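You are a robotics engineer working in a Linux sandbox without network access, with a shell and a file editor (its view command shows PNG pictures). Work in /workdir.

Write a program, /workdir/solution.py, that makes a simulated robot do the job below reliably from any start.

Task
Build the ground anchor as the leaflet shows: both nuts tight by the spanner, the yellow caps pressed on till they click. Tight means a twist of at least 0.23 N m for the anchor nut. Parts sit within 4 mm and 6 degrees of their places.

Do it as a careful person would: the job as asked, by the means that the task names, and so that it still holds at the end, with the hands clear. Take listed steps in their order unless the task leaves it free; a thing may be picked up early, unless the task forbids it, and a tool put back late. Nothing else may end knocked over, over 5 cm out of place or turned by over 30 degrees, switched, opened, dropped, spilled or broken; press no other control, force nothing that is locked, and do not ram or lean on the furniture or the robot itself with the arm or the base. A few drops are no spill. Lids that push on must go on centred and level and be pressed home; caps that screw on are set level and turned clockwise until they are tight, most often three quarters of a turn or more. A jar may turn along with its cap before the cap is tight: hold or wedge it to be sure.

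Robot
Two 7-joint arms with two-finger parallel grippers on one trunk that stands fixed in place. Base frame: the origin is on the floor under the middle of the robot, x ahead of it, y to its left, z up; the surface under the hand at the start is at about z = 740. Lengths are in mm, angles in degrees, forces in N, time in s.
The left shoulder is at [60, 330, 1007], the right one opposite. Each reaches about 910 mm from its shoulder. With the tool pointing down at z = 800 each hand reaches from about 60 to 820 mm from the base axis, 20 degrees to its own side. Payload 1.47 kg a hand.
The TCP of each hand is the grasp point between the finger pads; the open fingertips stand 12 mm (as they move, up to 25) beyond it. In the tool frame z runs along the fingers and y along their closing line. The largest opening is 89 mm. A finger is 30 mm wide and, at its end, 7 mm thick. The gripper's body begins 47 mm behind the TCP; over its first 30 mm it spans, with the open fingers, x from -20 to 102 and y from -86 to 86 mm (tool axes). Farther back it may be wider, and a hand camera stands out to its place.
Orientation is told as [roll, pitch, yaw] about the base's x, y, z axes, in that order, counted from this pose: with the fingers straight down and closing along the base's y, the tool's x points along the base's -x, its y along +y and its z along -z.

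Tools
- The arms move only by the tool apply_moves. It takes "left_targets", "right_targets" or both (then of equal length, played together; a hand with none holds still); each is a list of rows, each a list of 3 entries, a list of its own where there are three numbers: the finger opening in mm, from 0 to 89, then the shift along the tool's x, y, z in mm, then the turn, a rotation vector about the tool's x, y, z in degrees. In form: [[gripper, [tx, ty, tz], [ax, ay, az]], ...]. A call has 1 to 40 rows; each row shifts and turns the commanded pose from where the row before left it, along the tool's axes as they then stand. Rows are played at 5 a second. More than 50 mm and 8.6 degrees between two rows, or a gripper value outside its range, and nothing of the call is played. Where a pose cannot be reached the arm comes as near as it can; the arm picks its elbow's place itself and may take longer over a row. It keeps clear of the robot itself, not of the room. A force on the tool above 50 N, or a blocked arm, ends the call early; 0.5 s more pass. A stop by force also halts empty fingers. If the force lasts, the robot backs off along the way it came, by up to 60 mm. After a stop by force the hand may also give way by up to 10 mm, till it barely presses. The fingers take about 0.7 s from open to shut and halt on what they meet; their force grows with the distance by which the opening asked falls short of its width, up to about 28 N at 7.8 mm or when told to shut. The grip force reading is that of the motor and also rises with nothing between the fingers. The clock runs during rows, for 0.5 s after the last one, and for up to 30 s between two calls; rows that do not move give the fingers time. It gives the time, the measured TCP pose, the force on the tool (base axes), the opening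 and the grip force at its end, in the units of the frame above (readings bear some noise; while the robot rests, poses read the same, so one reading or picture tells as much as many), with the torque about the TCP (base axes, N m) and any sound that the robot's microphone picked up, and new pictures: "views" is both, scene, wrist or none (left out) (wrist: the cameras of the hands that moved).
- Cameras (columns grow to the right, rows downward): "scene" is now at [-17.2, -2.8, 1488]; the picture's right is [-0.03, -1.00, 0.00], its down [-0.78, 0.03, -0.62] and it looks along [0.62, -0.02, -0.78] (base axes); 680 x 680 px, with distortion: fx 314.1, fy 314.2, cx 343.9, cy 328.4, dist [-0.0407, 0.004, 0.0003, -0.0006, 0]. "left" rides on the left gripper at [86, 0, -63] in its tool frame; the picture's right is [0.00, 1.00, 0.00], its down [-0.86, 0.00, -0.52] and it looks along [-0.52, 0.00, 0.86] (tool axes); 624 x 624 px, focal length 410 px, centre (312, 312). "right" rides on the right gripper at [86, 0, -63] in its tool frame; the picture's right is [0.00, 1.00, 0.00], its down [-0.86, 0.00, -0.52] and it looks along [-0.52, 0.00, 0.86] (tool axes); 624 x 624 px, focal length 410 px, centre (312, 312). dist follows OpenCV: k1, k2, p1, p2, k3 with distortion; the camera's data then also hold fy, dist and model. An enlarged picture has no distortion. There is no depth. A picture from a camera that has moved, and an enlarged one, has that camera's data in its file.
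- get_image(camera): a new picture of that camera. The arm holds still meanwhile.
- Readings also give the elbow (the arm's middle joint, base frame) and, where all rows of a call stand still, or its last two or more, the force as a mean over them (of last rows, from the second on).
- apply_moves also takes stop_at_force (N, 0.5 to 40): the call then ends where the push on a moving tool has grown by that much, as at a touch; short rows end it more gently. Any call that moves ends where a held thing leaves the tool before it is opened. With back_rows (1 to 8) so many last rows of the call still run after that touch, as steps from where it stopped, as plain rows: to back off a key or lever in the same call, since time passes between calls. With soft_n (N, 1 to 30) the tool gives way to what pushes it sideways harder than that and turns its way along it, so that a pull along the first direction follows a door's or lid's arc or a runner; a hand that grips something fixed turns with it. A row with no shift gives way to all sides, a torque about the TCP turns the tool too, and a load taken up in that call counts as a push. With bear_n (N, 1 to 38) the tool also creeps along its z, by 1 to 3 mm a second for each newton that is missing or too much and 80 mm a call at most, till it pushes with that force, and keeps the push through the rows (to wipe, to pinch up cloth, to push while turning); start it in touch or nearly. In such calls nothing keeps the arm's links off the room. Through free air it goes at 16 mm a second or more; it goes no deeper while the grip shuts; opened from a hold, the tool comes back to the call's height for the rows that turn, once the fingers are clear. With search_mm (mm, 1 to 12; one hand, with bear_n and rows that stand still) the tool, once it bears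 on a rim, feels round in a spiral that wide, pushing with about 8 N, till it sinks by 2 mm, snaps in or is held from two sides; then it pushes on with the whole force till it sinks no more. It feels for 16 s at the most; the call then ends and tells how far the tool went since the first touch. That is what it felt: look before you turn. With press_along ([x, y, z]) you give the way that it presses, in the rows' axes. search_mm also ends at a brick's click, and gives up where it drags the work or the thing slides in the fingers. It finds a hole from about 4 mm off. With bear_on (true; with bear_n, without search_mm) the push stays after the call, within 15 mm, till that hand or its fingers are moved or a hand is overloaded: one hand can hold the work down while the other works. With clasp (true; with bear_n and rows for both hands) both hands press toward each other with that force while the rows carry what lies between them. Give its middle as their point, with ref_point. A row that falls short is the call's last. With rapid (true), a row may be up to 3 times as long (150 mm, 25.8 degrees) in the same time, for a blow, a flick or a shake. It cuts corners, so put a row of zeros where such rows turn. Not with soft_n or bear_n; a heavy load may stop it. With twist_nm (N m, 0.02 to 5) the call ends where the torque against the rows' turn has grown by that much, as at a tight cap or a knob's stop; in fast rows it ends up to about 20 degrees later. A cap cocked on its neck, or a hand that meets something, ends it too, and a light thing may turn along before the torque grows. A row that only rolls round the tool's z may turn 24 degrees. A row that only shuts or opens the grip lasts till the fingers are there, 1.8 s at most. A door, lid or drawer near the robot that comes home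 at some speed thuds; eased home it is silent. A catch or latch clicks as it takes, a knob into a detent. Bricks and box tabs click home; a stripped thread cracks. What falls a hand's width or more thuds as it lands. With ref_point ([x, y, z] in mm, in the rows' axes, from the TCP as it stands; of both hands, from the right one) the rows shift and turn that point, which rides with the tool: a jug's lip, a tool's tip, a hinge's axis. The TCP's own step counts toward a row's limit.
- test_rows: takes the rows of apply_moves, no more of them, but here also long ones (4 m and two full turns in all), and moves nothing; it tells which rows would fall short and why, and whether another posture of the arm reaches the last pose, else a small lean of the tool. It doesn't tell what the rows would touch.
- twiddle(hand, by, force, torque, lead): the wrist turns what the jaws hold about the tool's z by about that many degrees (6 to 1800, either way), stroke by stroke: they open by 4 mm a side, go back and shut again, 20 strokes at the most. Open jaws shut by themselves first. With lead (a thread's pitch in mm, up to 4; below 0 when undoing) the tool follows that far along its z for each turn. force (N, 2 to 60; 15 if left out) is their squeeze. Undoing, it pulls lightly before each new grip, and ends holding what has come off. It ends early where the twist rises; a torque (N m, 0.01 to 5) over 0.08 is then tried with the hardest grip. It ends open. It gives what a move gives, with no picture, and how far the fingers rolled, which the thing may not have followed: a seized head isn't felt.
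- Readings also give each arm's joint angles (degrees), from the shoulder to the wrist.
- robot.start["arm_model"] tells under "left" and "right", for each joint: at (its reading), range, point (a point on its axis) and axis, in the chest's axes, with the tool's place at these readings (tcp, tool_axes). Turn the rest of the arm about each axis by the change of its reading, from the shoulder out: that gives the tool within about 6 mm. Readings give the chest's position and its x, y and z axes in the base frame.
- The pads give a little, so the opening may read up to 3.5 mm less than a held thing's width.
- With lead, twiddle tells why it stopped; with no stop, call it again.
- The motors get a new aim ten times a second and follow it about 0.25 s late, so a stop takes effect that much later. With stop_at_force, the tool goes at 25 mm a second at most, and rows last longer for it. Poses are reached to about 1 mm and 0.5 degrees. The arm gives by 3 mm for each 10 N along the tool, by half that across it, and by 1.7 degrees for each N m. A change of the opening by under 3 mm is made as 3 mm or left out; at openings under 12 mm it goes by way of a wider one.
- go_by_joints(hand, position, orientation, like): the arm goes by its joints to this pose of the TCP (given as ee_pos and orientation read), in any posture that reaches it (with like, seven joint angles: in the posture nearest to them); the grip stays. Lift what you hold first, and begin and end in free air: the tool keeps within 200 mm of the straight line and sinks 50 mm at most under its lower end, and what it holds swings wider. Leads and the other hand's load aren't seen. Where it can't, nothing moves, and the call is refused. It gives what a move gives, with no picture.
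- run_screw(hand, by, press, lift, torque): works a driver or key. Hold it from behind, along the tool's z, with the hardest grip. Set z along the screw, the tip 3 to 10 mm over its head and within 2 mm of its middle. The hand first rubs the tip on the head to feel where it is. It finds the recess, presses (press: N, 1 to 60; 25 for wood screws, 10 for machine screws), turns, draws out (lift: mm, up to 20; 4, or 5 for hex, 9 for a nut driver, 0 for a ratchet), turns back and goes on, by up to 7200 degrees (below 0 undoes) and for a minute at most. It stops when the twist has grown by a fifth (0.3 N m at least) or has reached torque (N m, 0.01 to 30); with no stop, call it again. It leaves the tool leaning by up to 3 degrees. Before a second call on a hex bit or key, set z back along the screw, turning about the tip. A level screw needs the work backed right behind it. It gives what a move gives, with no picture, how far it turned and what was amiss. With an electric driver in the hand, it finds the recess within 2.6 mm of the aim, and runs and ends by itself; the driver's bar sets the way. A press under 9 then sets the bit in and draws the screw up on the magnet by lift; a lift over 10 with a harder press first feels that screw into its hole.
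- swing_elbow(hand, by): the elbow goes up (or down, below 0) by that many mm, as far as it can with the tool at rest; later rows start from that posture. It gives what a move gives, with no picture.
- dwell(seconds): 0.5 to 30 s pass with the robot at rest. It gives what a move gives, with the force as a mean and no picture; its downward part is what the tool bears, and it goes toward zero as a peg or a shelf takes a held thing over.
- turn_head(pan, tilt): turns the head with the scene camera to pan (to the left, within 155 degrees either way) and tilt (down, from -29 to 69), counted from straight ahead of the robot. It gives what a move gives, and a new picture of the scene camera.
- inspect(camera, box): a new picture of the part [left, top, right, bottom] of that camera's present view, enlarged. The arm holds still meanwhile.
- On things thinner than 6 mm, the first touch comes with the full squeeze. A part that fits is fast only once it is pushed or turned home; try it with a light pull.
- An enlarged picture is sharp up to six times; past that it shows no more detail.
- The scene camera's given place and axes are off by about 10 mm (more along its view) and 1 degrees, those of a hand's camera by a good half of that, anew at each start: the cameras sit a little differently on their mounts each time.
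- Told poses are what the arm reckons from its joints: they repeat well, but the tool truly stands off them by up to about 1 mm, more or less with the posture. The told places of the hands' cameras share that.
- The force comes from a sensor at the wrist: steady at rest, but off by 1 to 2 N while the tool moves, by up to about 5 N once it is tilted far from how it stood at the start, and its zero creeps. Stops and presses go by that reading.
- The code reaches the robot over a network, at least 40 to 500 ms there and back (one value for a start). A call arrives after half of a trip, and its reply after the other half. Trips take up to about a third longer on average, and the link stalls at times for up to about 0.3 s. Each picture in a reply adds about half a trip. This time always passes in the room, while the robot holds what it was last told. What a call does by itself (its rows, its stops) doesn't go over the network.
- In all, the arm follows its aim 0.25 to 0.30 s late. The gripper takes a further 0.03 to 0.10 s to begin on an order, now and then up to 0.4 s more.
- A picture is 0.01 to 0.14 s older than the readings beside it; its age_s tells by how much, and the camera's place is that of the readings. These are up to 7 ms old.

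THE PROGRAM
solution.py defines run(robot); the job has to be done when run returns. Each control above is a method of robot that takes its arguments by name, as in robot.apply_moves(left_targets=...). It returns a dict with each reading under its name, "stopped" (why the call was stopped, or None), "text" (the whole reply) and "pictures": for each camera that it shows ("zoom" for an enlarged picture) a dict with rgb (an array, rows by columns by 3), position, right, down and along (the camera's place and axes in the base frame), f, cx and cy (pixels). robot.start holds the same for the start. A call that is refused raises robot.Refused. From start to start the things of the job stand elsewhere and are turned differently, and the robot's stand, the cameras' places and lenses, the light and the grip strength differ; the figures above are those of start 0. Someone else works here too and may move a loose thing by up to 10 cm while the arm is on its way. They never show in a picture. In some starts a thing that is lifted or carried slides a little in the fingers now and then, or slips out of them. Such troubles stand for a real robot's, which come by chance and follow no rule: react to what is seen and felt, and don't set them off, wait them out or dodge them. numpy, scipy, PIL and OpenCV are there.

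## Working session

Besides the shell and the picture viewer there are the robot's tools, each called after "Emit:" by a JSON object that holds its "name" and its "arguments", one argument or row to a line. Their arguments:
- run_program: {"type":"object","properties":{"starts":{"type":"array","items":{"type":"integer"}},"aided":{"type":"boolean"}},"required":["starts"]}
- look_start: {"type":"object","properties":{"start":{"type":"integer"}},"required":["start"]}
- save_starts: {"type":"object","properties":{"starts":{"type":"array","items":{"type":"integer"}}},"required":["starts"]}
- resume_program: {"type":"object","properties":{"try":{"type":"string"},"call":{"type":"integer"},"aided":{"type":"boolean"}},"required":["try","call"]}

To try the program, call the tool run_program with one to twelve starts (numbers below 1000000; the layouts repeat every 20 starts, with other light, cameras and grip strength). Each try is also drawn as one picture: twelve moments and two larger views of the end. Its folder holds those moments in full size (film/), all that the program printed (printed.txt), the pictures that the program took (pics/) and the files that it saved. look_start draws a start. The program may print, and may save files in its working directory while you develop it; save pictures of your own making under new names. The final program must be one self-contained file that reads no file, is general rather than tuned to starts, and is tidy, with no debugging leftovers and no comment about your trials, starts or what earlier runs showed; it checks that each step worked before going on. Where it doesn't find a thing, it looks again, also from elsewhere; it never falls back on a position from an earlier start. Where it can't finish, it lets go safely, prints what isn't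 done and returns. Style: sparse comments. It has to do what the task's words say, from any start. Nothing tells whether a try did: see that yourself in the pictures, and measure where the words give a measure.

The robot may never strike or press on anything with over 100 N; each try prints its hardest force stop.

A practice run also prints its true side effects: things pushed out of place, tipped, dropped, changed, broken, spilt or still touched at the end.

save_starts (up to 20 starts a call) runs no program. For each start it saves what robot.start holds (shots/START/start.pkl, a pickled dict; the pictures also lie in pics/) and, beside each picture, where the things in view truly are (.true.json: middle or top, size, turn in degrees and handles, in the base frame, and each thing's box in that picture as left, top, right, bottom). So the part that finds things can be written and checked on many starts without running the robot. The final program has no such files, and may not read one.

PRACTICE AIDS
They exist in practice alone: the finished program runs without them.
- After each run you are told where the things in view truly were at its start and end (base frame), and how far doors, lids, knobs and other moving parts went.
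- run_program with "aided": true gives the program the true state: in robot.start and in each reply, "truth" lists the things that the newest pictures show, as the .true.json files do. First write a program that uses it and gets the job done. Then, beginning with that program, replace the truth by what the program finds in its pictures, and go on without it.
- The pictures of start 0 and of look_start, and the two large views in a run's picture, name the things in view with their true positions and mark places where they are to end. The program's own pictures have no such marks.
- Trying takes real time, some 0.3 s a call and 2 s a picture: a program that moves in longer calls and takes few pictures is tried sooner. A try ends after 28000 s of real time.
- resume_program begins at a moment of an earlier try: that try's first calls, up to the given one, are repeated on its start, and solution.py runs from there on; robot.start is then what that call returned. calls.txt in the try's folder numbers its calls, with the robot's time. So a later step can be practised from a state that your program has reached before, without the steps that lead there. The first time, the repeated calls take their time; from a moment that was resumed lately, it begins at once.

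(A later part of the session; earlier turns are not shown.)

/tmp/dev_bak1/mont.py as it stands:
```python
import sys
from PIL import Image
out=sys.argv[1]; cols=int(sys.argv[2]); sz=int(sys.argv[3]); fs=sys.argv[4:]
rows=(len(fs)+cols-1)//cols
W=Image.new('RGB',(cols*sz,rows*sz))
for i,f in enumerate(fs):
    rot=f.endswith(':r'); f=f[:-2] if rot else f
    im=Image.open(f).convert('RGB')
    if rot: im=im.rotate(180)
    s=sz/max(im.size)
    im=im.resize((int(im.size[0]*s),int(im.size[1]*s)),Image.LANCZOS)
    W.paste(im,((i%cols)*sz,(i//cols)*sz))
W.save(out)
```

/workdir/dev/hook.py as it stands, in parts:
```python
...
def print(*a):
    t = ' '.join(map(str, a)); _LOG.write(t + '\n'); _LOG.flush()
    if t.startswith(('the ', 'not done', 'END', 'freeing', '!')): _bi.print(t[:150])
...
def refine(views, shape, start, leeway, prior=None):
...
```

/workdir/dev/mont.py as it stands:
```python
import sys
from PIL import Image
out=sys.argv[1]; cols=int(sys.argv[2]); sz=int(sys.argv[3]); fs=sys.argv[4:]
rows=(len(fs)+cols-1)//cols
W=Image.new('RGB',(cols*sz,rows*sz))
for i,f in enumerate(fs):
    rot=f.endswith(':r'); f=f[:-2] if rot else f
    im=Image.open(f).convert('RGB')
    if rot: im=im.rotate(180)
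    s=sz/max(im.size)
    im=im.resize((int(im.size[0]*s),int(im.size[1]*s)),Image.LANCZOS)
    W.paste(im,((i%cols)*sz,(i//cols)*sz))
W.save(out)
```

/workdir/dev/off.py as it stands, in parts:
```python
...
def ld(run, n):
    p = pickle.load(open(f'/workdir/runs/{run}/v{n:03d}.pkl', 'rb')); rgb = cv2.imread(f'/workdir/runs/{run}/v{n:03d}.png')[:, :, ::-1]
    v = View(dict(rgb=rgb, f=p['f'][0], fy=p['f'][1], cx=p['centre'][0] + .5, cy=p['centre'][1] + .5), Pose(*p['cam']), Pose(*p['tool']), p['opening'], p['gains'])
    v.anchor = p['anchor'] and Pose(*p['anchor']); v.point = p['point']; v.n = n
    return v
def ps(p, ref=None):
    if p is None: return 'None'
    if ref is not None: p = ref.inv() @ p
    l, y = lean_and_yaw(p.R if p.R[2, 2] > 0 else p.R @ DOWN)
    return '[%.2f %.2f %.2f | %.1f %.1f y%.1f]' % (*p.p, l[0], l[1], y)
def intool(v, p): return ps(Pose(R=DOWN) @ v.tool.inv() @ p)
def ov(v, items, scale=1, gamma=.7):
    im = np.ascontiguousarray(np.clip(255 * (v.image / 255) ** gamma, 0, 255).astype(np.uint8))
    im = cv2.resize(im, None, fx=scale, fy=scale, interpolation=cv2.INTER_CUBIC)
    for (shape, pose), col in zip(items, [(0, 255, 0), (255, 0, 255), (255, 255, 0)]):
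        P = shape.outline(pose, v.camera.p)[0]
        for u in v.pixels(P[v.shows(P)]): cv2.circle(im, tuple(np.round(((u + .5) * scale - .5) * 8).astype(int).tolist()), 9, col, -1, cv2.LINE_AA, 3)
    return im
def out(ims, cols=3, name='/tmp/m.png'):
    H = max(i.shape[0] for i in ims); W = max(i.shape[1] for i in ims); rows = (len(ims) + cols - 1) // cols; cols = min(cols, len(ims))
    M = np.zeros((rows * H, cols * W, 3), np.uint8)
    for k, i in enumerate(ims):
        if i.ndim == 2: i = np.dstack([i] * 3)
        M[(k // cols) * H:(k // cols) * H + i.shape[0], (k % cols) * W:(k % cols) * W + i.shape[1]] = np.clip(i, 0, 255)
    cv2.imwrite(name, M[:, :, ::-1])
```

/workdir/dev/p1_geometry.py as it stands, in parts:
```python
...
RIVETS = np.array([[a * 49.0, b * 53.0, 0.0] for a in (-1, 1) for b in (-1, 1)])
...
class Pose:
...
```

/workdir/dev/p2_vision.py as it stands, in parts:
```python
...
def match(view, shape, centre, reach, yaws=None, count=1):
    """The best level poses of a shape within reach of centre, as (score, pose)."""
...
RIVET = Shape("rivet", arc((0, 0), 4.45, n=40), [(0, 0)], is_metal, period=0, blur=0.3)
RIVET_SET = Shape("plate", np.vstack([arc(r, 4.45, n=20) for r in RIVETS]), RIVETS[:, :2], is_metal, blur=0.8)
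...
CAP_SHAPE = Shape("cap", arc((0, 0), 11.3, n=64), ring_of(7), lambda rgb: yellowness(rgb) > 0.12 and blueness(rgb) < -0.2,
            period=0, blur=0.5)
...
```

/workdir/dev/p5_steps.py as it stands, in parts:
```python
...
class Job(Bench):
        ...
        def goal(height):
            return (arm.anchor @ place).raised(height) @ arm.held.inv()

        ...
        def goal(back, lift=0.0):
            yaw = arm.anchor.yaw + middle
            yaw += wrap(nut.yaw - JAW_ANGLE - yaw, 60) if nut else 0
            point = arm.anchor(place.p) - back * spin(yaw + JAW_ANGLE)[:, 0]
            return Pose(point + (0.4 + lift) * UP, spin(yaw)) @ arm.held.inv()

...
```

```bash
cd /workdir/runs; for x in "27 196" "20 218" "31 48" "31 305"; do set -- $x; echo "== $1"; grep -B3 -A9 "#$2 " 018_start$1/log.txt | grep -vE "sup 0\.[0-4]" | sed -E 's/ F\[.*\] w/ w/' | cut -c1-135; done; echo; sed -n 1,12p 018_start21/log.txt | cut -c1-150
```

```text
== 27
  #193 t626.7 l apply p[281.9 -13.3 784.3] o[-0.4 0.1 89.9] w23.7/0.1 stops so far: 1, the hardest at 92 N
  #194 t628.8 l apply p[281.7 -13.4 784.2] o[-0.4 0.1 89.8] w14.4/27.7 stops so far: 1, the hardest at 92 N
  #195 t629.8 l apply p[281.5 -13.5 798.1] o[-0.5 0.1 89.8] w5.7/1.4 stops so far: 1, the hardest at 92 N
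  #196 t630.4 l apply p[281.8 -13.6 798.9] o[-0.4 0.1 89.9] w3.6/0.0 stops so far: 1, the hardest at 92 N stopped in row 1 (left hand):
the left nut tightened: a move was cut short
  #197 t631.9 l apply p[281.9 -13.3 828.9] o[-0.5 0.1 89.8] w3.6/0.0 stops so far: 1, the hardest at 92 N
STEP 6.1 the left nut tightened call 197 t 631.9 real 770 cpu 27
  #198 t634.8 l apply p[405.2 16.8 1029.1] o[0.2 19.9 90.0] w3.6/0.0 stops so far: 1, the hardest at 92 N
  #200 t637.1 l apply p[408.5 33.3 928.2] o[0.2 0.0 89.8] w3.6/0.1 stops so far: 1, the hardest at 92 N
  #202 t640.3 l apply p[305.8 24.5 996.3] o[-0.5 22.0 90.1] w88.5/0.2 stops so far: 1, the hardest at 92 N
    v73 spanner [279.81 -83.21 767.91 | 0.0 -0.1 y-89.7] sup 0.99 col True
  #204 t648.9 l apply p[282.4 -13.0 811.0] o[0.1 0.0 90.2] w23.7/0.2 stops so far: 1, the hardest at 92 N
    v74 spanner [279.89 -83.08 766.73 | -0.2 -0.1 y-89.1] sup 0.76 col True tool [-70.09 2.60 -44.25 | -0.2 0.2 y-179.3]
== 20
  SIGHT nut None
  #218 t803.2 l apply p[413.2 57.9 1038.6] o[-0.1 20.1 90.2] w3.8/0.0 stops so far: 2 stopped in row 18 (left hand): the held thing lef
the left nut tightened: a move was cut short
  #219 t804.8 l apply p[413.2 58.4 1068.6] o[-0.1 20.1 90.3] w3.8/0.1 stops so far: 2
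  #220 t807.4 r apply p[358.7 -230.8 1006.7] o[1.2 0.9 -116.2] w26.2/0.0 the right forearm leant on something, up to 61 N hardest press
STEP 6.2 the left nut tightened call 220 t 804.8 real 957 cpu 23
  #221 t808.7 l apply p[413.1 58.0 1038.1] o[-0.1 20.1 90.2] w3.8/0.0 the right forearm leant on something, up to 46 N hardest press of
  #223 t810.6 l apply p[410.6 50.9 933.8] o[0.0 0.1 89.8] w3.8/0.1 hardest press of base, trunk or arm so far: 59 N stops so far: 3
  #225 t813.8 l apply p[403.7 49.2 933.9] o[0.0 0.1 149.9] w3.8/0.0 hardest press of base, trunk or arm so far: 59 N stops so far: 3
  #227 t817.0 l apply p[403.1 42.7 934.2] o[0.1 0.1 -150.0] w3.8/0.0 hardest press of base, trunk or arm so far: 59 N stops so far: 3
the left nut tightened: the rivets could not be made out
== 31
  #45 t105.4 l apply p[434.1 263.2 780.6] o[-0.2 -0.1 -160.6] w54.8/0.0
  #46 t107.3 l apply p[433.9 263.2 780.7] o[-0.2 -0.1 -160.6] w46.4/26.4
  #47 t108.6 l apply p[434.5 263.0 795.0] o[-0.2 -0.1 -160.5] w46.4/25.7
  #48 t111.4 l apply p[478.0 205.0 881.1] o[0.3 -0.2 152.1] w36.8/0.0 stopped in row 10 (left hand): the held thing left the tool
the clamp put on: a move was cut short
  #49 t113.2 l apply p[477.9 204.9 911.0] o[0.3 -0.2 152.3] w36.8/0.0
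STEP 1.1 the clamp put on call 49 t 113.2 real 82 cpu 5
  #50 t116.6 l apply p[511.6 69.7 1035.7] o[-0.2 20.0 90.0] w36.8/0.1
  #52 t119.5 l apply p[508.9 86.3 935.2] o[0.0 0.0 90.1] w36.8/0.0
  #54 t122.8 l apply p[539.2 48.0 937.1] o[0.1 -0.1 90.0] w60.0/0.1
  #56 t126.5 l apply p[557.6 60.2 937.7] o[0.2 -0.1 150.0] w60.0/0.1
== 31
  #302 t620.5 r apply p[500.5 105.5 932.3] o[-0.1 -0.1 150.2] w16.8/23.9
the left nut run down: the rivets could not be made out
  #304 t622.9 r apply p[500.0 105.2 962.2] o[-0.1 0.0 150.2] w16.8/24.2
  #305 t625.8 r apply p[509.6 -96.0 861.4] o[0.1 0.1 179.8] w8.0/0.1 heard: thud stopped in row 10 (right hand): the held thing left th
freeing the right hand: a move was cut short
  #306 t627.5 r apply p[509.6 -96.4 892.1] o[0.1 0.1 179.8] w7.6/0.1
STEP 4.5 the left nut run down call 306 t 627.5 real 535 cpu 22
  #307 t631.6 r apply p[512.0 76.6 1034.1] o[0.1 20.1 -90.0] w8.0/0.1
  #309 t634.6 r apply p[509.7 63.9 932.1] o[-0.2 0.2 -90.1] w8.0/0.1
  #311 t639.6 r apply p[543.7 90.7 900.6] o[0.0 0.1 179.8] w59.6/0.1
  #313 t643.8 r apply p[545.3 90.7 900.9] o[0.3 0.0 -109.9] w59.6/0.0

  #1 t4.5 r apply p[329.5 -393.1 1023.3] o[0.0 0.1 -120.0] F[-0.2 0.2 -0.2] T[-0.04 -0.03 0.0] w88.7/0.1
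CAL left [-0.12 -5.81 -2.62] [ 0.02 -0.16  0.04] [461.15 20.10 792.60 | 0.0 0.0 y0.0] [0.97 0.98 1.06] call 21
STEP 0.0 the ring laid in its groove call 21 t 33.4 real 24 cpu 2
  #22 t38.9 l apply p[459.4 233.4 994.4] o[-0.1 21.9 90.1] F[0.1 0.4 -0.1] T[-0.05 0.01 -0.02] w88.7/0.1
    v11 ring [501.92 169.97 760.38 | 1.3 -2.0 y-100.0] sup 0.89 col True
  #24 t42.9 l apply p[469.0 218.3 807.9] o[-0.6 -2.4 47.8] F[-0.3 0.0 0.1] T[-0.01 -0.04 0.0] w28.1/0.0
    v12 ring [501.91 170.26 759.73 | 1.9 -4.6 y-99.8] sup 0.88 col True tool [-15.51 -56.21 -48.07 | -1.6 -2.0 y-147.5]
    v12 ring [501.63 170.06 760.20 | 1.3 -4.4 y-99.9] sup 0.88 col True tool [-15.82 -56.14 -47.59 | -1.9 -1.4 y-147.6]
  #26 t44.2 l apply p[468.5 219.3 793.6] o[-2.3 -3.7 47.9] F[0.0 0.1 0.4] T[-0.02 0.01 0.0] w28.1/0.1
  #27 t46.0 l apply p[468.4 218.3 783.6] o[-2.6 -4.1 47.8] F[-0.5 0.1 0.8] T[0.01 -0.01 -0.01] w28.1/0.1 stopped in row 5 (left hand): touch
  #28 t47.4 l apply p[467.6 218.8 813.5] o[-2.6 -4.1 47.9] F[0.0 -0.1 -0.2] T[0.01 -0.02 -0.01] w28.1/0.1
  #29 t50.4 l apply p[460.6 233.9 994.9] o[-0.2 22.1 89.7] F[-0.2 0.0 -0.1] T[-0.01 -0.02 0.0] w88.4/0.0
```

```bash
cd /workdir; grep -E "^    v[0-9]+ (clamp|nut)" runs/018_start31/log.txt | grep -E "sup (0\.[7-9]|1)" | cut -c1-110 | sed -n '1,6p'; awk '/#305 /{f=1} f&&/ nut /' runs/018_start31/log.txt | grep -E "sup (0\.[7-9]|1)" | head -4 | cut -c1-110;  python3 dev/mont.py /tmp/m.png 3 520 runs/018_start21/o011.jpg runs/018_start21/o012.jpg runs/018_start20/v072.png runs/018_start20/v073.png runs/018_start20/v074.png runs/018_start20/v075.png; grep -B12 "#218 " runs/018_start20/log.txt | sed -E 's/ F\[.*\] w/ w/' | cut -c1-135
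```

```text
    v16 clamp [430.72 272.62 764.32 | 0.1 -0.0 y109.6] sup 0.99 col True
    v17 clamp [430.88 272.66 764.22 | 0.1 0.4 y109.5] sup 1.00 col True tool [0.26 -8.36 -42.01 | -0.0 -0.1 y-
    v23 clamp [473.12 227.73 764.26 | 0.0 -0.0 y71.6] sup 0.88 col True
    v24 clamp [473.11 227.74 764.42 | 0.1 0.2 y71.5] sup 1.00 col True tool [-0.28 -8.72 -42.11 | 0.2 -0.1 y-9
    v26 clamp [544.05 129.59 854.96 | -0.1 -0.3 y0.3] sup 0.87 col True tool [0.17 -9.21 -16.86 | -0.2 0.1 y-8
    v27 clamp [543.89 69.05 842.95 | -0.1 0.1 y-0.1] sup 0.75 col True tool [0.22 -9.20 -16.89 | -0.3 0.0 y-89
    v120 nut [508.42 -77.08 763.89 | -0.0 -0.0 y56.5] sup 1.00 col True
    v121 nut [508.39 -76.37 759.66 | 0.0 0.1 y56.5] sup 1.00 col True tool [-1.11 0.11 -48.74 | 0.1 0.0 y120.0
    v123 nut [529.12 97.63 851.38 | -0.1 0.1 y-59.7] sup 0.80 col True tool [0.35 -0.21 -17.82 | 0.8 -0.0 y120
    v124 nut [544.62 92.74 838.78 | 0.1 0.1 y-60.2] sup 0.80 col True tool [0.35 -0.22 -17.83 | 0.7 0.0 y120.1
    v73 spanner [280.40 -33.93 767.23 | -0.3 0.2 y-90.5] sup 0.80 col True tool [-69.86 1.04 -43.66 | 0.2 0.3 y-179.6]
    v73 spanner [280.38 -33.95 767.27 | 0.2 0.3 y-90.8] sup 0.96 col True tool [-69.88 1.05 -43.62 | 0.3 -0.2 y-179.9]
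  #212 t789.6 l apply p[283.9 36.6 798.2] o[0.2 -0.4 89.2] w24.0/0.0 stops so far: 2
  #213 t791.3 l apply p[283.8 36.1 783.9] o[0.1 -0.4 89.2] w24.0/0.2 stops so far: 2
  #214 t792.9 l apply p[283.6 36.1 784.0] o[0.6 -0.3 89.2] w14.4/26.7 stops so far: 2
  #215 t793.9 l apply p[283.5 35.3 798.1] o[0.6 -0.3 89.2] w14.4/26.4 stops so far: 2
  #216 t798.8 l apply p[355.1 60.0 855.3] o[0.3 -0.3 -155.3] w14.4/26.9 stops so far: 2
    v74 spanner [421.59 88.10 837.72 | -0.1 -0.2 y25.0] sup 0.75 col True tool [-72.23 2.12 -17.27 | -0.1 0.4 y-179.7]
  SLID 2.23 [-72.23 2.12 -17.27 | -0.1 0.4 y-179.7]
    v74 nut [441.08 88.84 822.58 | 0.0 0.0 y52.5] sup 0.00 col False tool [-90.32 9.51 -32.37 | -0.3 0.3 y-152.2]
    v74 nut [441.08 94.79 822.58 | 0.0 0.0 y4.4] sup 0.00 col False tool [-92.80 4.10 -32.33 | -0.3 0.3 y159.7]
  SIGHT nut None
  #218 t803.2 l apply p[413.2 57.9 1038.6] o[-0.1 20.1 90.2] w3.8/0.0 stops so far: 2 stopped in row 18 (left hand): the held thing lef
```

View /tmp/m.png

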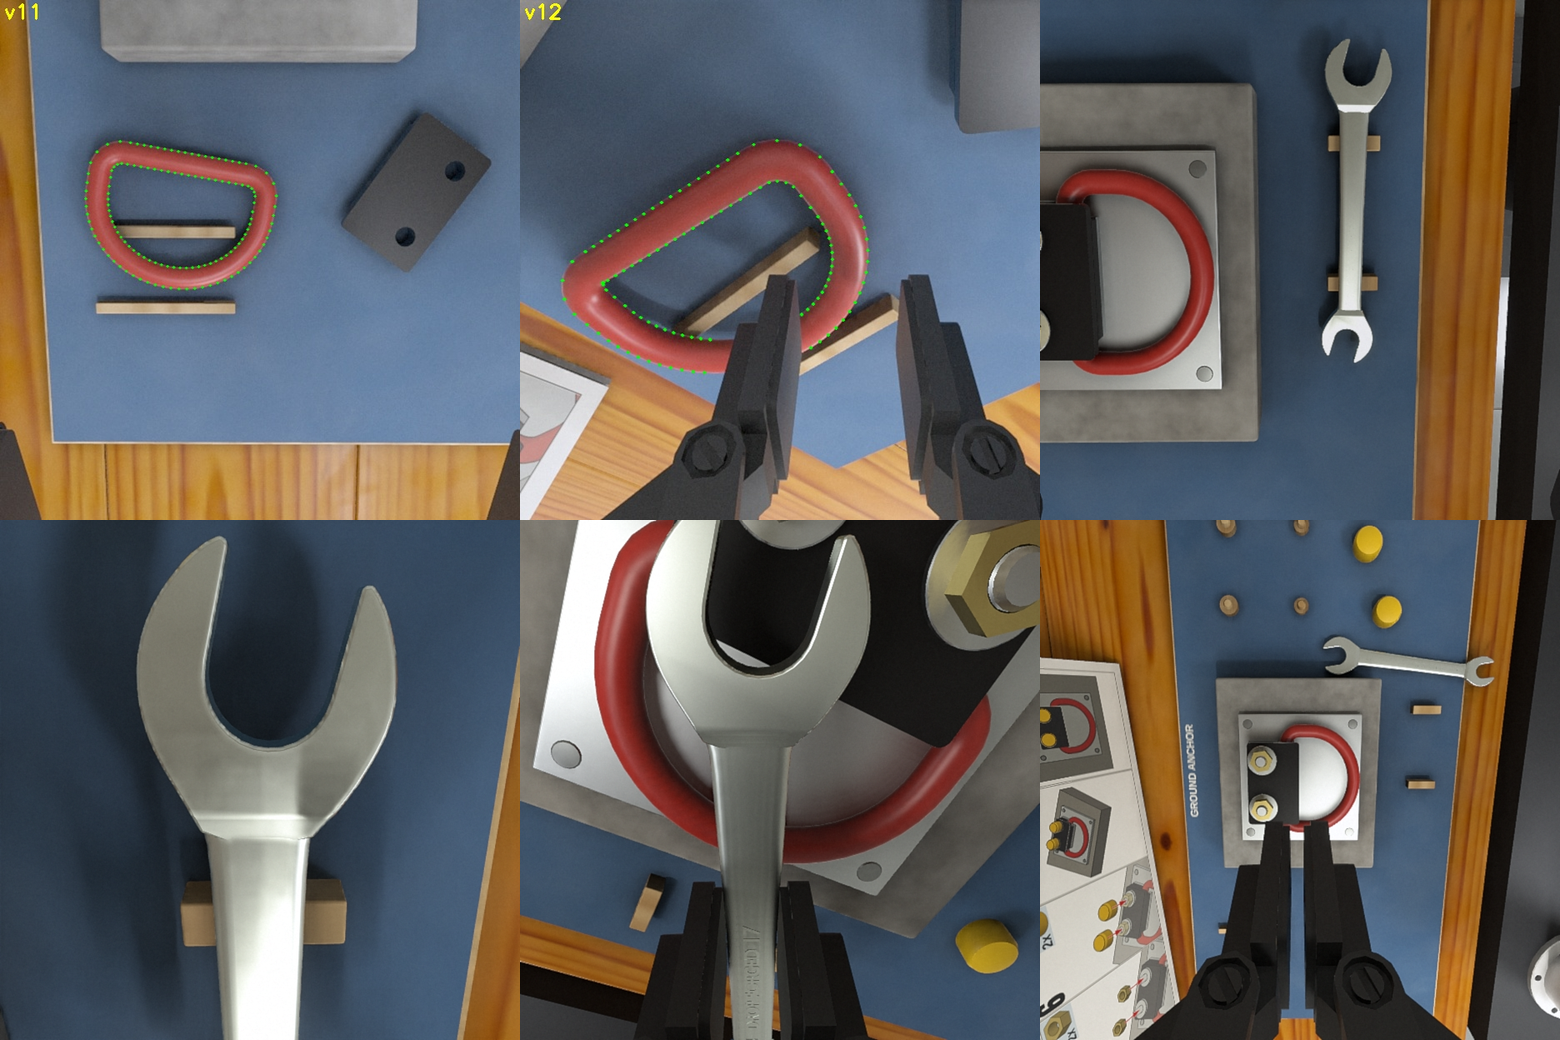

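```bash
cd /workdir/runs; python3 - <<'EOF'
import glob,re
for f in sorted(glob.glob('018_*/log.txt')):
    step=None; goal=None; o=[]
    for l in open(f):
        if l.startswith('STEP'): step=l.split()[1]
        m=re.match(r'  GOAL \[(\S+) (\S+) (\S+)',l)
        if m: goal=[float(x) for x in m.groups()]; n=0; continue
        m=re.search(r' p\[(\S+) (\S+) (\S+)\]',l)
        if m and goal:
            if 'since the first' in l: o.append('S'+re.search(r'touch: (\[.*?\])',l)[1].replace(' ',''))
            elif 'touch' in l: o.append(f'{step}:{float(m[3])-goal[2]:.1f}'); n+=1
            if re.search(r'twidd|/0\.\d',l): goal=None
    print(f[4:11],*o)
EOF
grep -h "SEE" 018_*/log.txt | grep -v None | sort | awk '{print $2,$3,$4,$5,$7,$8,$9}' | grep -E "^(ring|clamp)" | tr '\n' ';'
cd ..; cat > /tmp/a.py <<'EOF'
exec(open('/workdir/dev/off.py').read())
ims=[]
for run,ns in (('018_start20',(76,77,78)),('018_start32',(49,50,51)),('018_start33',(25,26,27))):
  for n in ns:
    v=ld(run,n); an=Pose(v.point)
    f=match(v,RIVET_SET,an.p,14,(-8,8)); o=[]
    for k,pt in enumerate(f[0][1](RIVETS)):
        for sc,st in match(v,RIVET,pt,3.5):
            p,s=refine([v],RIVET,st,(3,.01,.01)); o.append('%.2f/%.2f'%(sc,s))
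    print(n,an.p,'%.2f'%f[0][0],ps(f[0][1]),' | '.join(o)); ims.append(cv2.resize(ov(v,[(RIVET_SET,f[0][1])]),(420,420)))
out(ims)
EOF
python3 /tmp/a.py
```

```text
start20 0.0:7.6 S[-1.1,0.4,-5.0] 1.0:-0.3 4.0:9.2 5.0:9.4
start21
start24 0.0:1.3 1.0:-0.8 4.5:9.3 5.0:9.5 9.1:7.1 S[-0.2,1.2,0.0] 10.0:1.7
start25 0.0:1.3 1.0:-0.1 3.0:5.5 4.0:8.6 5.0:9.6 9.0:1.3 10.0:6.5 S[1.0,-1.3,0.3]
start26 0.0:0.7 1.0:-0.7 4.0:9.2 5.0:9.3 9.0:2.2 9.0:9.7 10.0:6.7 S[-0.3,0.6,-6.0] 10.0:9.4
start27 0.0:4.5 S[4.8,1.4,-3.2] 1.0:0.2 4.0:9.4 5.0:9.6 9.0:6.9 S[0.1,1.3,-6.0] 10.0:7.2 S[0.1,1.3,-6.1]
start28
start29 0.0:1.3 1.0:-0.2 4.4:8.7 5.0:8.9
start31 0.0:2.6 1.1:0.1 4.5:9.1 5.0:9.5 9.0:0.8 10.0:0.8
start32 0.0:0.7 1.0:-0.4 4.5:9.3 5.0:9.0 9.0:0.9 10.0:0.7
start33 0.0:0.8 1.0:-0.4
start35
clamp [-0.04 0.64 -0.58 0.2 0.2 y0.0];clamp [-0.43 -0.23 -0.43 0.1 0.0 y0.3];clamp [-0.48 1.05 -0.19 0.0 0.1 y-0.0];clamp [-0.74 0.07 -0.33 -0.1 -0.1 y0.0];clamp [0.06 0.01 -0.78 -0.0 0.3 y0.2];clamp [0.14 0.94 -0.63 -0.0 0.3 y-0.0];clamp [0.28 0.89 -0.29 -0.1 0.1 y0.2];clamp [0.35 0.10 -0.24 0.1 0.2 y0.3];clamp [0.58 -0.39 -0.12 -0.1 0.1 y0.2];ring [-0.09 0.76 -0.34 0.7 -0.2 y-0.2];ring [-0.44 -0.34 0.04 0.7 -0.0 y0.0];ring [-1.19 -0.46 0.40 -0.1 -0.6 y-0.4];ring [-1.67 -1.23 1.70 -0.7 -1.5 y-1.6];ring [0.23 -0.81 0.28 0.7 -0.2 y-0.6];ring [0.42 0.08 -0.71 1.1 -0.3 y0.2];ring [0.59 1.83 0.05 0.7 -0.1 y0.1];ring [0.86 0.55 -0.51 0.8 -0.3 y0.1];ring [1.03 -0.62 -0.63 0.8 -0.1 y0.2];76 [409.28  44.33 792.28] 0.20 [411.68 57.93 792.28 | 0.0 0.0 y8.0] 0.16/0.17 | 0.29/0.35 | 0.21/0.47 | 0.66/0.68
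77 [409.28  44.33 792.28] 0.16 [397.28 37.13 792.28 | 0.0 0.0 y3.4] 0.20/0.24 | 0.18/0.23 | 0.11/0.01 | 0.27/0.30
78 [409.28  44.33 792.28] 0.24 [398.88 34.73 792.28 | 0.0 0.0 y8.0] 0.15/0.20 | 0.13/0.16 | 0.16/0.01 | 0.75/0.40
49 [513.2   50.44 793.3 ] 0.16 [499.60 37.64 793.30 | 0.0 0.0 y-1.1] 0.18/0.32 | 0.07/0.00 | 0.40/0.62 | 0.12/0.23
50 [513.2   50.44 793.3 ] 0.14 [498.80 61.64 793.30 | 0.0 0.0 y5.7] 0.16/0.39 | 0.33/0.36 | 0.17/0.16 | 0.15/0.10
51 [513.2   50.44 793.3 ] 0.14 [500.40 56.04 793.30 | 0.0 0.0 y-8.0] 0.19/0.20 | 0.20/0.22 | 0.65/0.47 | 0.08/0.01
25 [409.   22.  792.7] 0.30 [400.20 11.60 792.70 | 0.0 0.0 y0.0] 0.12/0.23 | 0.30/0.28 | 0.10/0.22 | 0.65/0.40
26 [409.   22.  792.7] 0.22 [414.60 24.40 792.70 | 0.0 0.0 y1.1] 0.13/0.29 | 0.12/0.13 | 0.25/0.46 | 0.68/0.79
27 [409.   22.  792.7] 0.23 [409.00 25.20 792.70 | 0.0 0.0 y-4.6] 0.17/0.12 | 0.18/0.25 | 0.17/0.21 | 0.65/0.73
```

View /tmp/m.png

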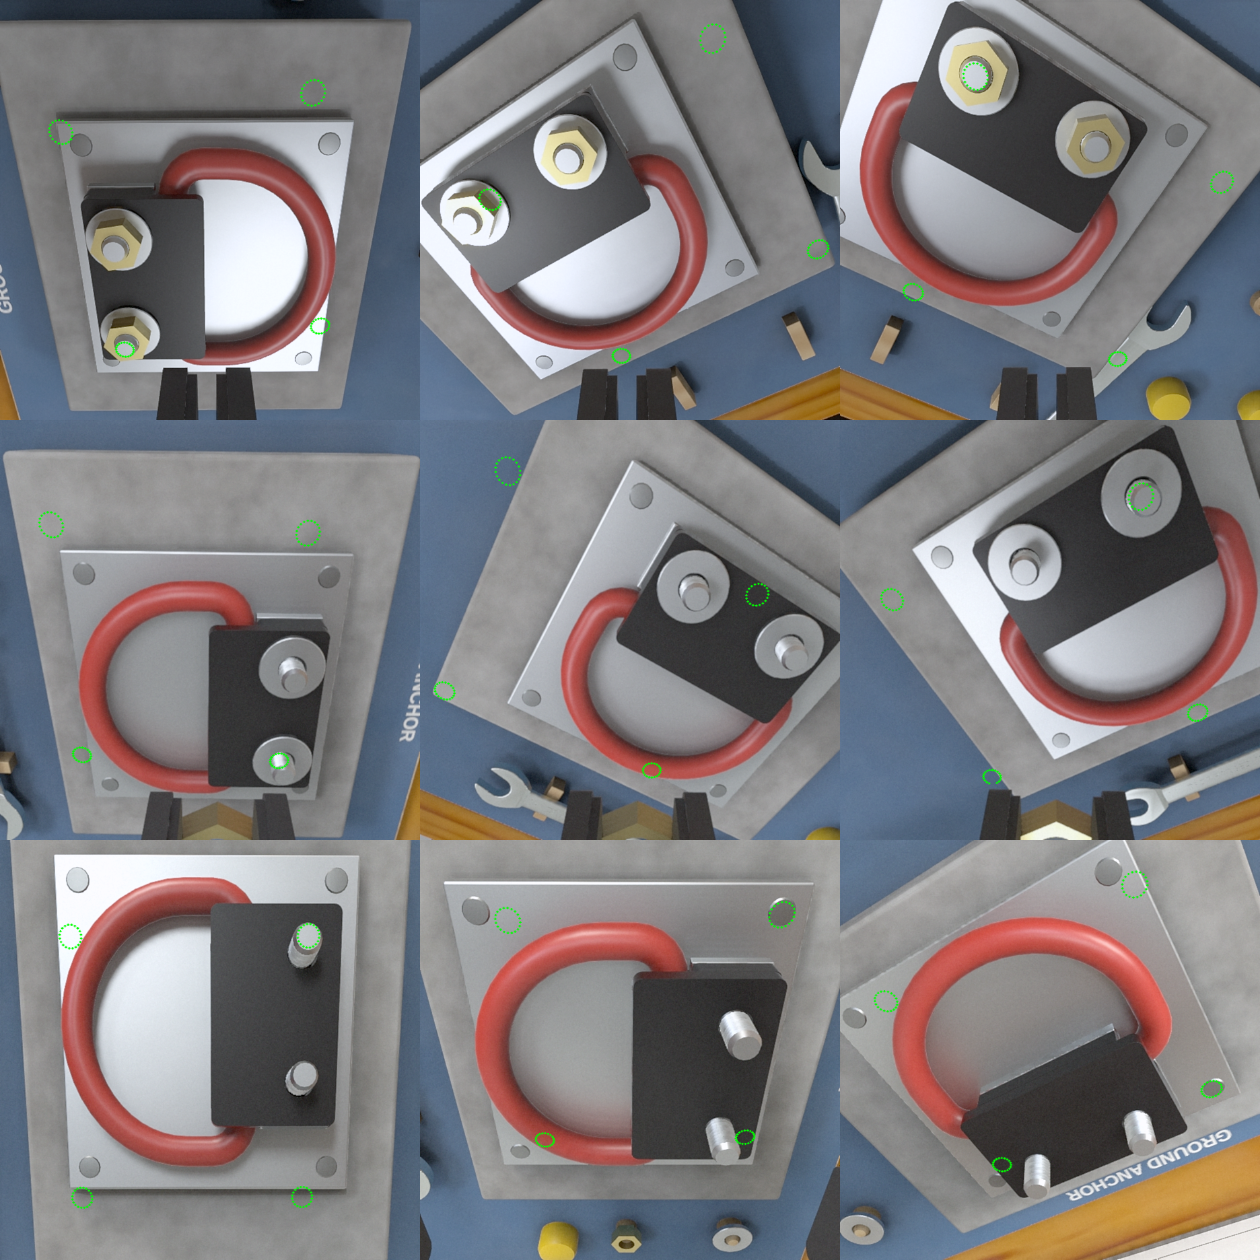

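```bash
cd /workdir/runs; grep -h "SEE cap" 018_*/log.txt | awk '{print $3,$4,$5}' | tr '\n' ';'; echo; grep -h "SEE washer" 018_*/log.txt | awk '{print $3,$4,$5}' | tr '\n' ';'; echo; sed -n '/STEP 10.0/,$p' 018_start25/log.txt | sed -E 's/ T\[.*\] w/ w/; s/ o\[[^]]*\]//' | cut -c1-170 | sed -n '10,32p'; cd ..; cat > /tmp/a.py <<'EOF'
exec(open('/workdir/dev/off.py').read())
import glob,re
ims=[]
for f in sorted(glob.glob('runs/018_*/log.txt')):
    run=f.split('/')[1]; k=0
    for l in open(f):
        m=re.match(r'\s+v(\d+) cap \[(\S+) (\S+) (\S+) \|.*sup (\S+) col True tool \[(\S+) (\S+) (\S+)',l)
        if m and float(m[5])>.5 and float(m[8])>-25 and k==0:
            k=1; v=ld(run,int(m[1])); p,s=refine([v],CAP_SHAPE,Pose([float(m[i]) for i in (2,3,4)]),(2,1,3)); print(run,m[1],intool(v,p),s); ims.append(ov(v,[(CAP_SHAPE,p)]))
out([cv2.resize(i,(520,520)) for i in ims[:6]])
EOF
python3 /tmp/a.py
```

```text
None  ;[1.41 0.21 0.56;[2.05 -0.05 0.69;[1.69 -0.76 -0.02;[1.74 -0.43 0.49;[1.43 -0.51 0.43;[1.64 -0.56 0.49;[1.55 0.01 0.64;[1.76 -0.32 0.85;[1.81 0.05 1.09;[1.90 0.01 0.85;[1.90 -0.23 0.48;[1.98 -0.04 0.83;
[0.17 0.14 0.57;[-0.19 0.67 0.41;[0.14 0.31 -0.14;[-0.27 -0.53 0.10;[-0.39 0.06 -0.08;[0.22 -0.43 -1.85;[-0.42 0.13 -0.26;[0.58 -0.34 -0.02;[0.26 0.10 0.04;[0.00 0.43 0.17;[0.62 0.06 0.24;[0.19 -0.06 -0.11;[-0.52 -0.05 -0.47;[0.72 -0.72 0.41;[0.70 0.51 0.17;[0.66 -0.12 0.07;
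  #299 t757.7 r apply p[495.5 -19.7 873.8] F[0.0 -0.2 -0.5] w25.6/24.7
    v91 nut [494.55 -0.49 822.13 | -0.0 0.0 y39.9] sup 0.88 col True tool [-19.14 -0.89 -51.70 | -0.1 -0.1 y129.6]
  SIGHT nut [-0.12 -0.24 -0.03 | 0.0 0.0 y-0.0]
    v92 cap [495.48 -19.80 857.75 | 0.2 -0.0 y60.7] sup 0.97 col True tool [0.12 -0.04 -16.05 | -0.1 0.1 y150.3]
  SLID 0.66 [0.12 -0.04 -16.05 | -0.1 0.1 y150.3]
  #302 t759.3 r apply p[494.8 -0.6 862.7] F[0.1 -0.5 -0.5] w25.6/24.6
    v93 cap [494.79 -0.77 846.59 | 0.1 0.0 y60.7] sup 0.92 col True tool [0.19 -0.04 -16.11 | -0.1 0.0 y150.3]
  GOAL [494.55 -0.29 847.33 | -0.0 -0.1 y-89.7]
  #304 t763.1 r apply p[495.2 -0.1 853.8] F[0.0 -0.1 0.0] w25.6/24.9 stopped in row 15 (right hand): touch
  #305 t782.0 r apply p[495.7 -0.9 848.2] F[-3.5 7.1 1.8] w25.2/24.2 the right tool went since the first touch: [1.0, -1.3, 0.3]
  #306 t783.4 r apply p[495.9 -0.7 848.0] F[-5.2 4.2 7.4] w25.2/24.9
  #307 t785.5 r apply p[496.1 -0.8 847.9] F[0.2 -0.2 -0.5] w33.6/0.0
  #308 t786.9 r apply p[499.0 -5.7 872.8] F[0.3 0.0 -0.5] w33.6/0.0
  #309 t787.9 r apply p[494.8 -0.4 868.0] F[0.0 -0.3 -0.5] w0.0/22.4
  #310 t789.3 r apply p[494.7 -0.4 868.0] F[-0.1 -0.2 -0.4] w0.0/22.3
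  #311 t792.0 r apply p[494.3 -0.1 857.3] F[-0.2 0.3 0.8] w0.0/22.0 stopped in row 10 (right hand): touch
  #312 t793.3 r apply p[494.6 -0.2 857.2] F[-0.1 -0.7 3.3] w0.0/22.5
  #313 t794.5 r apply p[494.5 -0.1 857.1] F[-0.1 -0.2 4.8] w0.0/22.6
  #314 t795.7 r apply p[494.6 0.0 857.0] F[-0.8 -1.0 8.0] w0.0/22.1
  #315 t796.9 r apply p[494.6 0.1 857.0] F[-1.2 -1.6 9.8] w0.0/22.2
  #316 t798.1 r apply p[494.3 0.2 856.0] F[-2.8 -3.7 11.8] w0.0/22.1 heard: snap
  #317 t799.5 r apply p[494.0 -0.9 878.9] F[-0.1 0.0 -0.3] w0.0/22.7
  #318 t803.1 r apply p[484.3 -1.3 899.3] F[0.2 0.0 -0.3] w60.0/0.0
018_start24 154 [0.17 -0.51 -15.71 | 0.3 -0.1 y90.1] 0.9781644344329834
018_start25 86 [0.52 -0.03 -15.94 | -0.2 -0.3 y89.9] 0.9732502698898315
018_start26 92 [0.33 -0.12 -15.40 | 0.1 -0.1 y90.1] 0.9589506387710571
018_start27 86 [0.05 -0.12 -15.95 | 0.0 -0.2 y90.3] 0.9846168756484985
018_start31 149 [0.15 -0.17 -15.64 | -0.2 0.0 y90.4] 0.962148904800415
018_start32 143 [-0.06 -0.23 -15.98 | 0.4 0.0 y90.1] 0.9420065879821777
```

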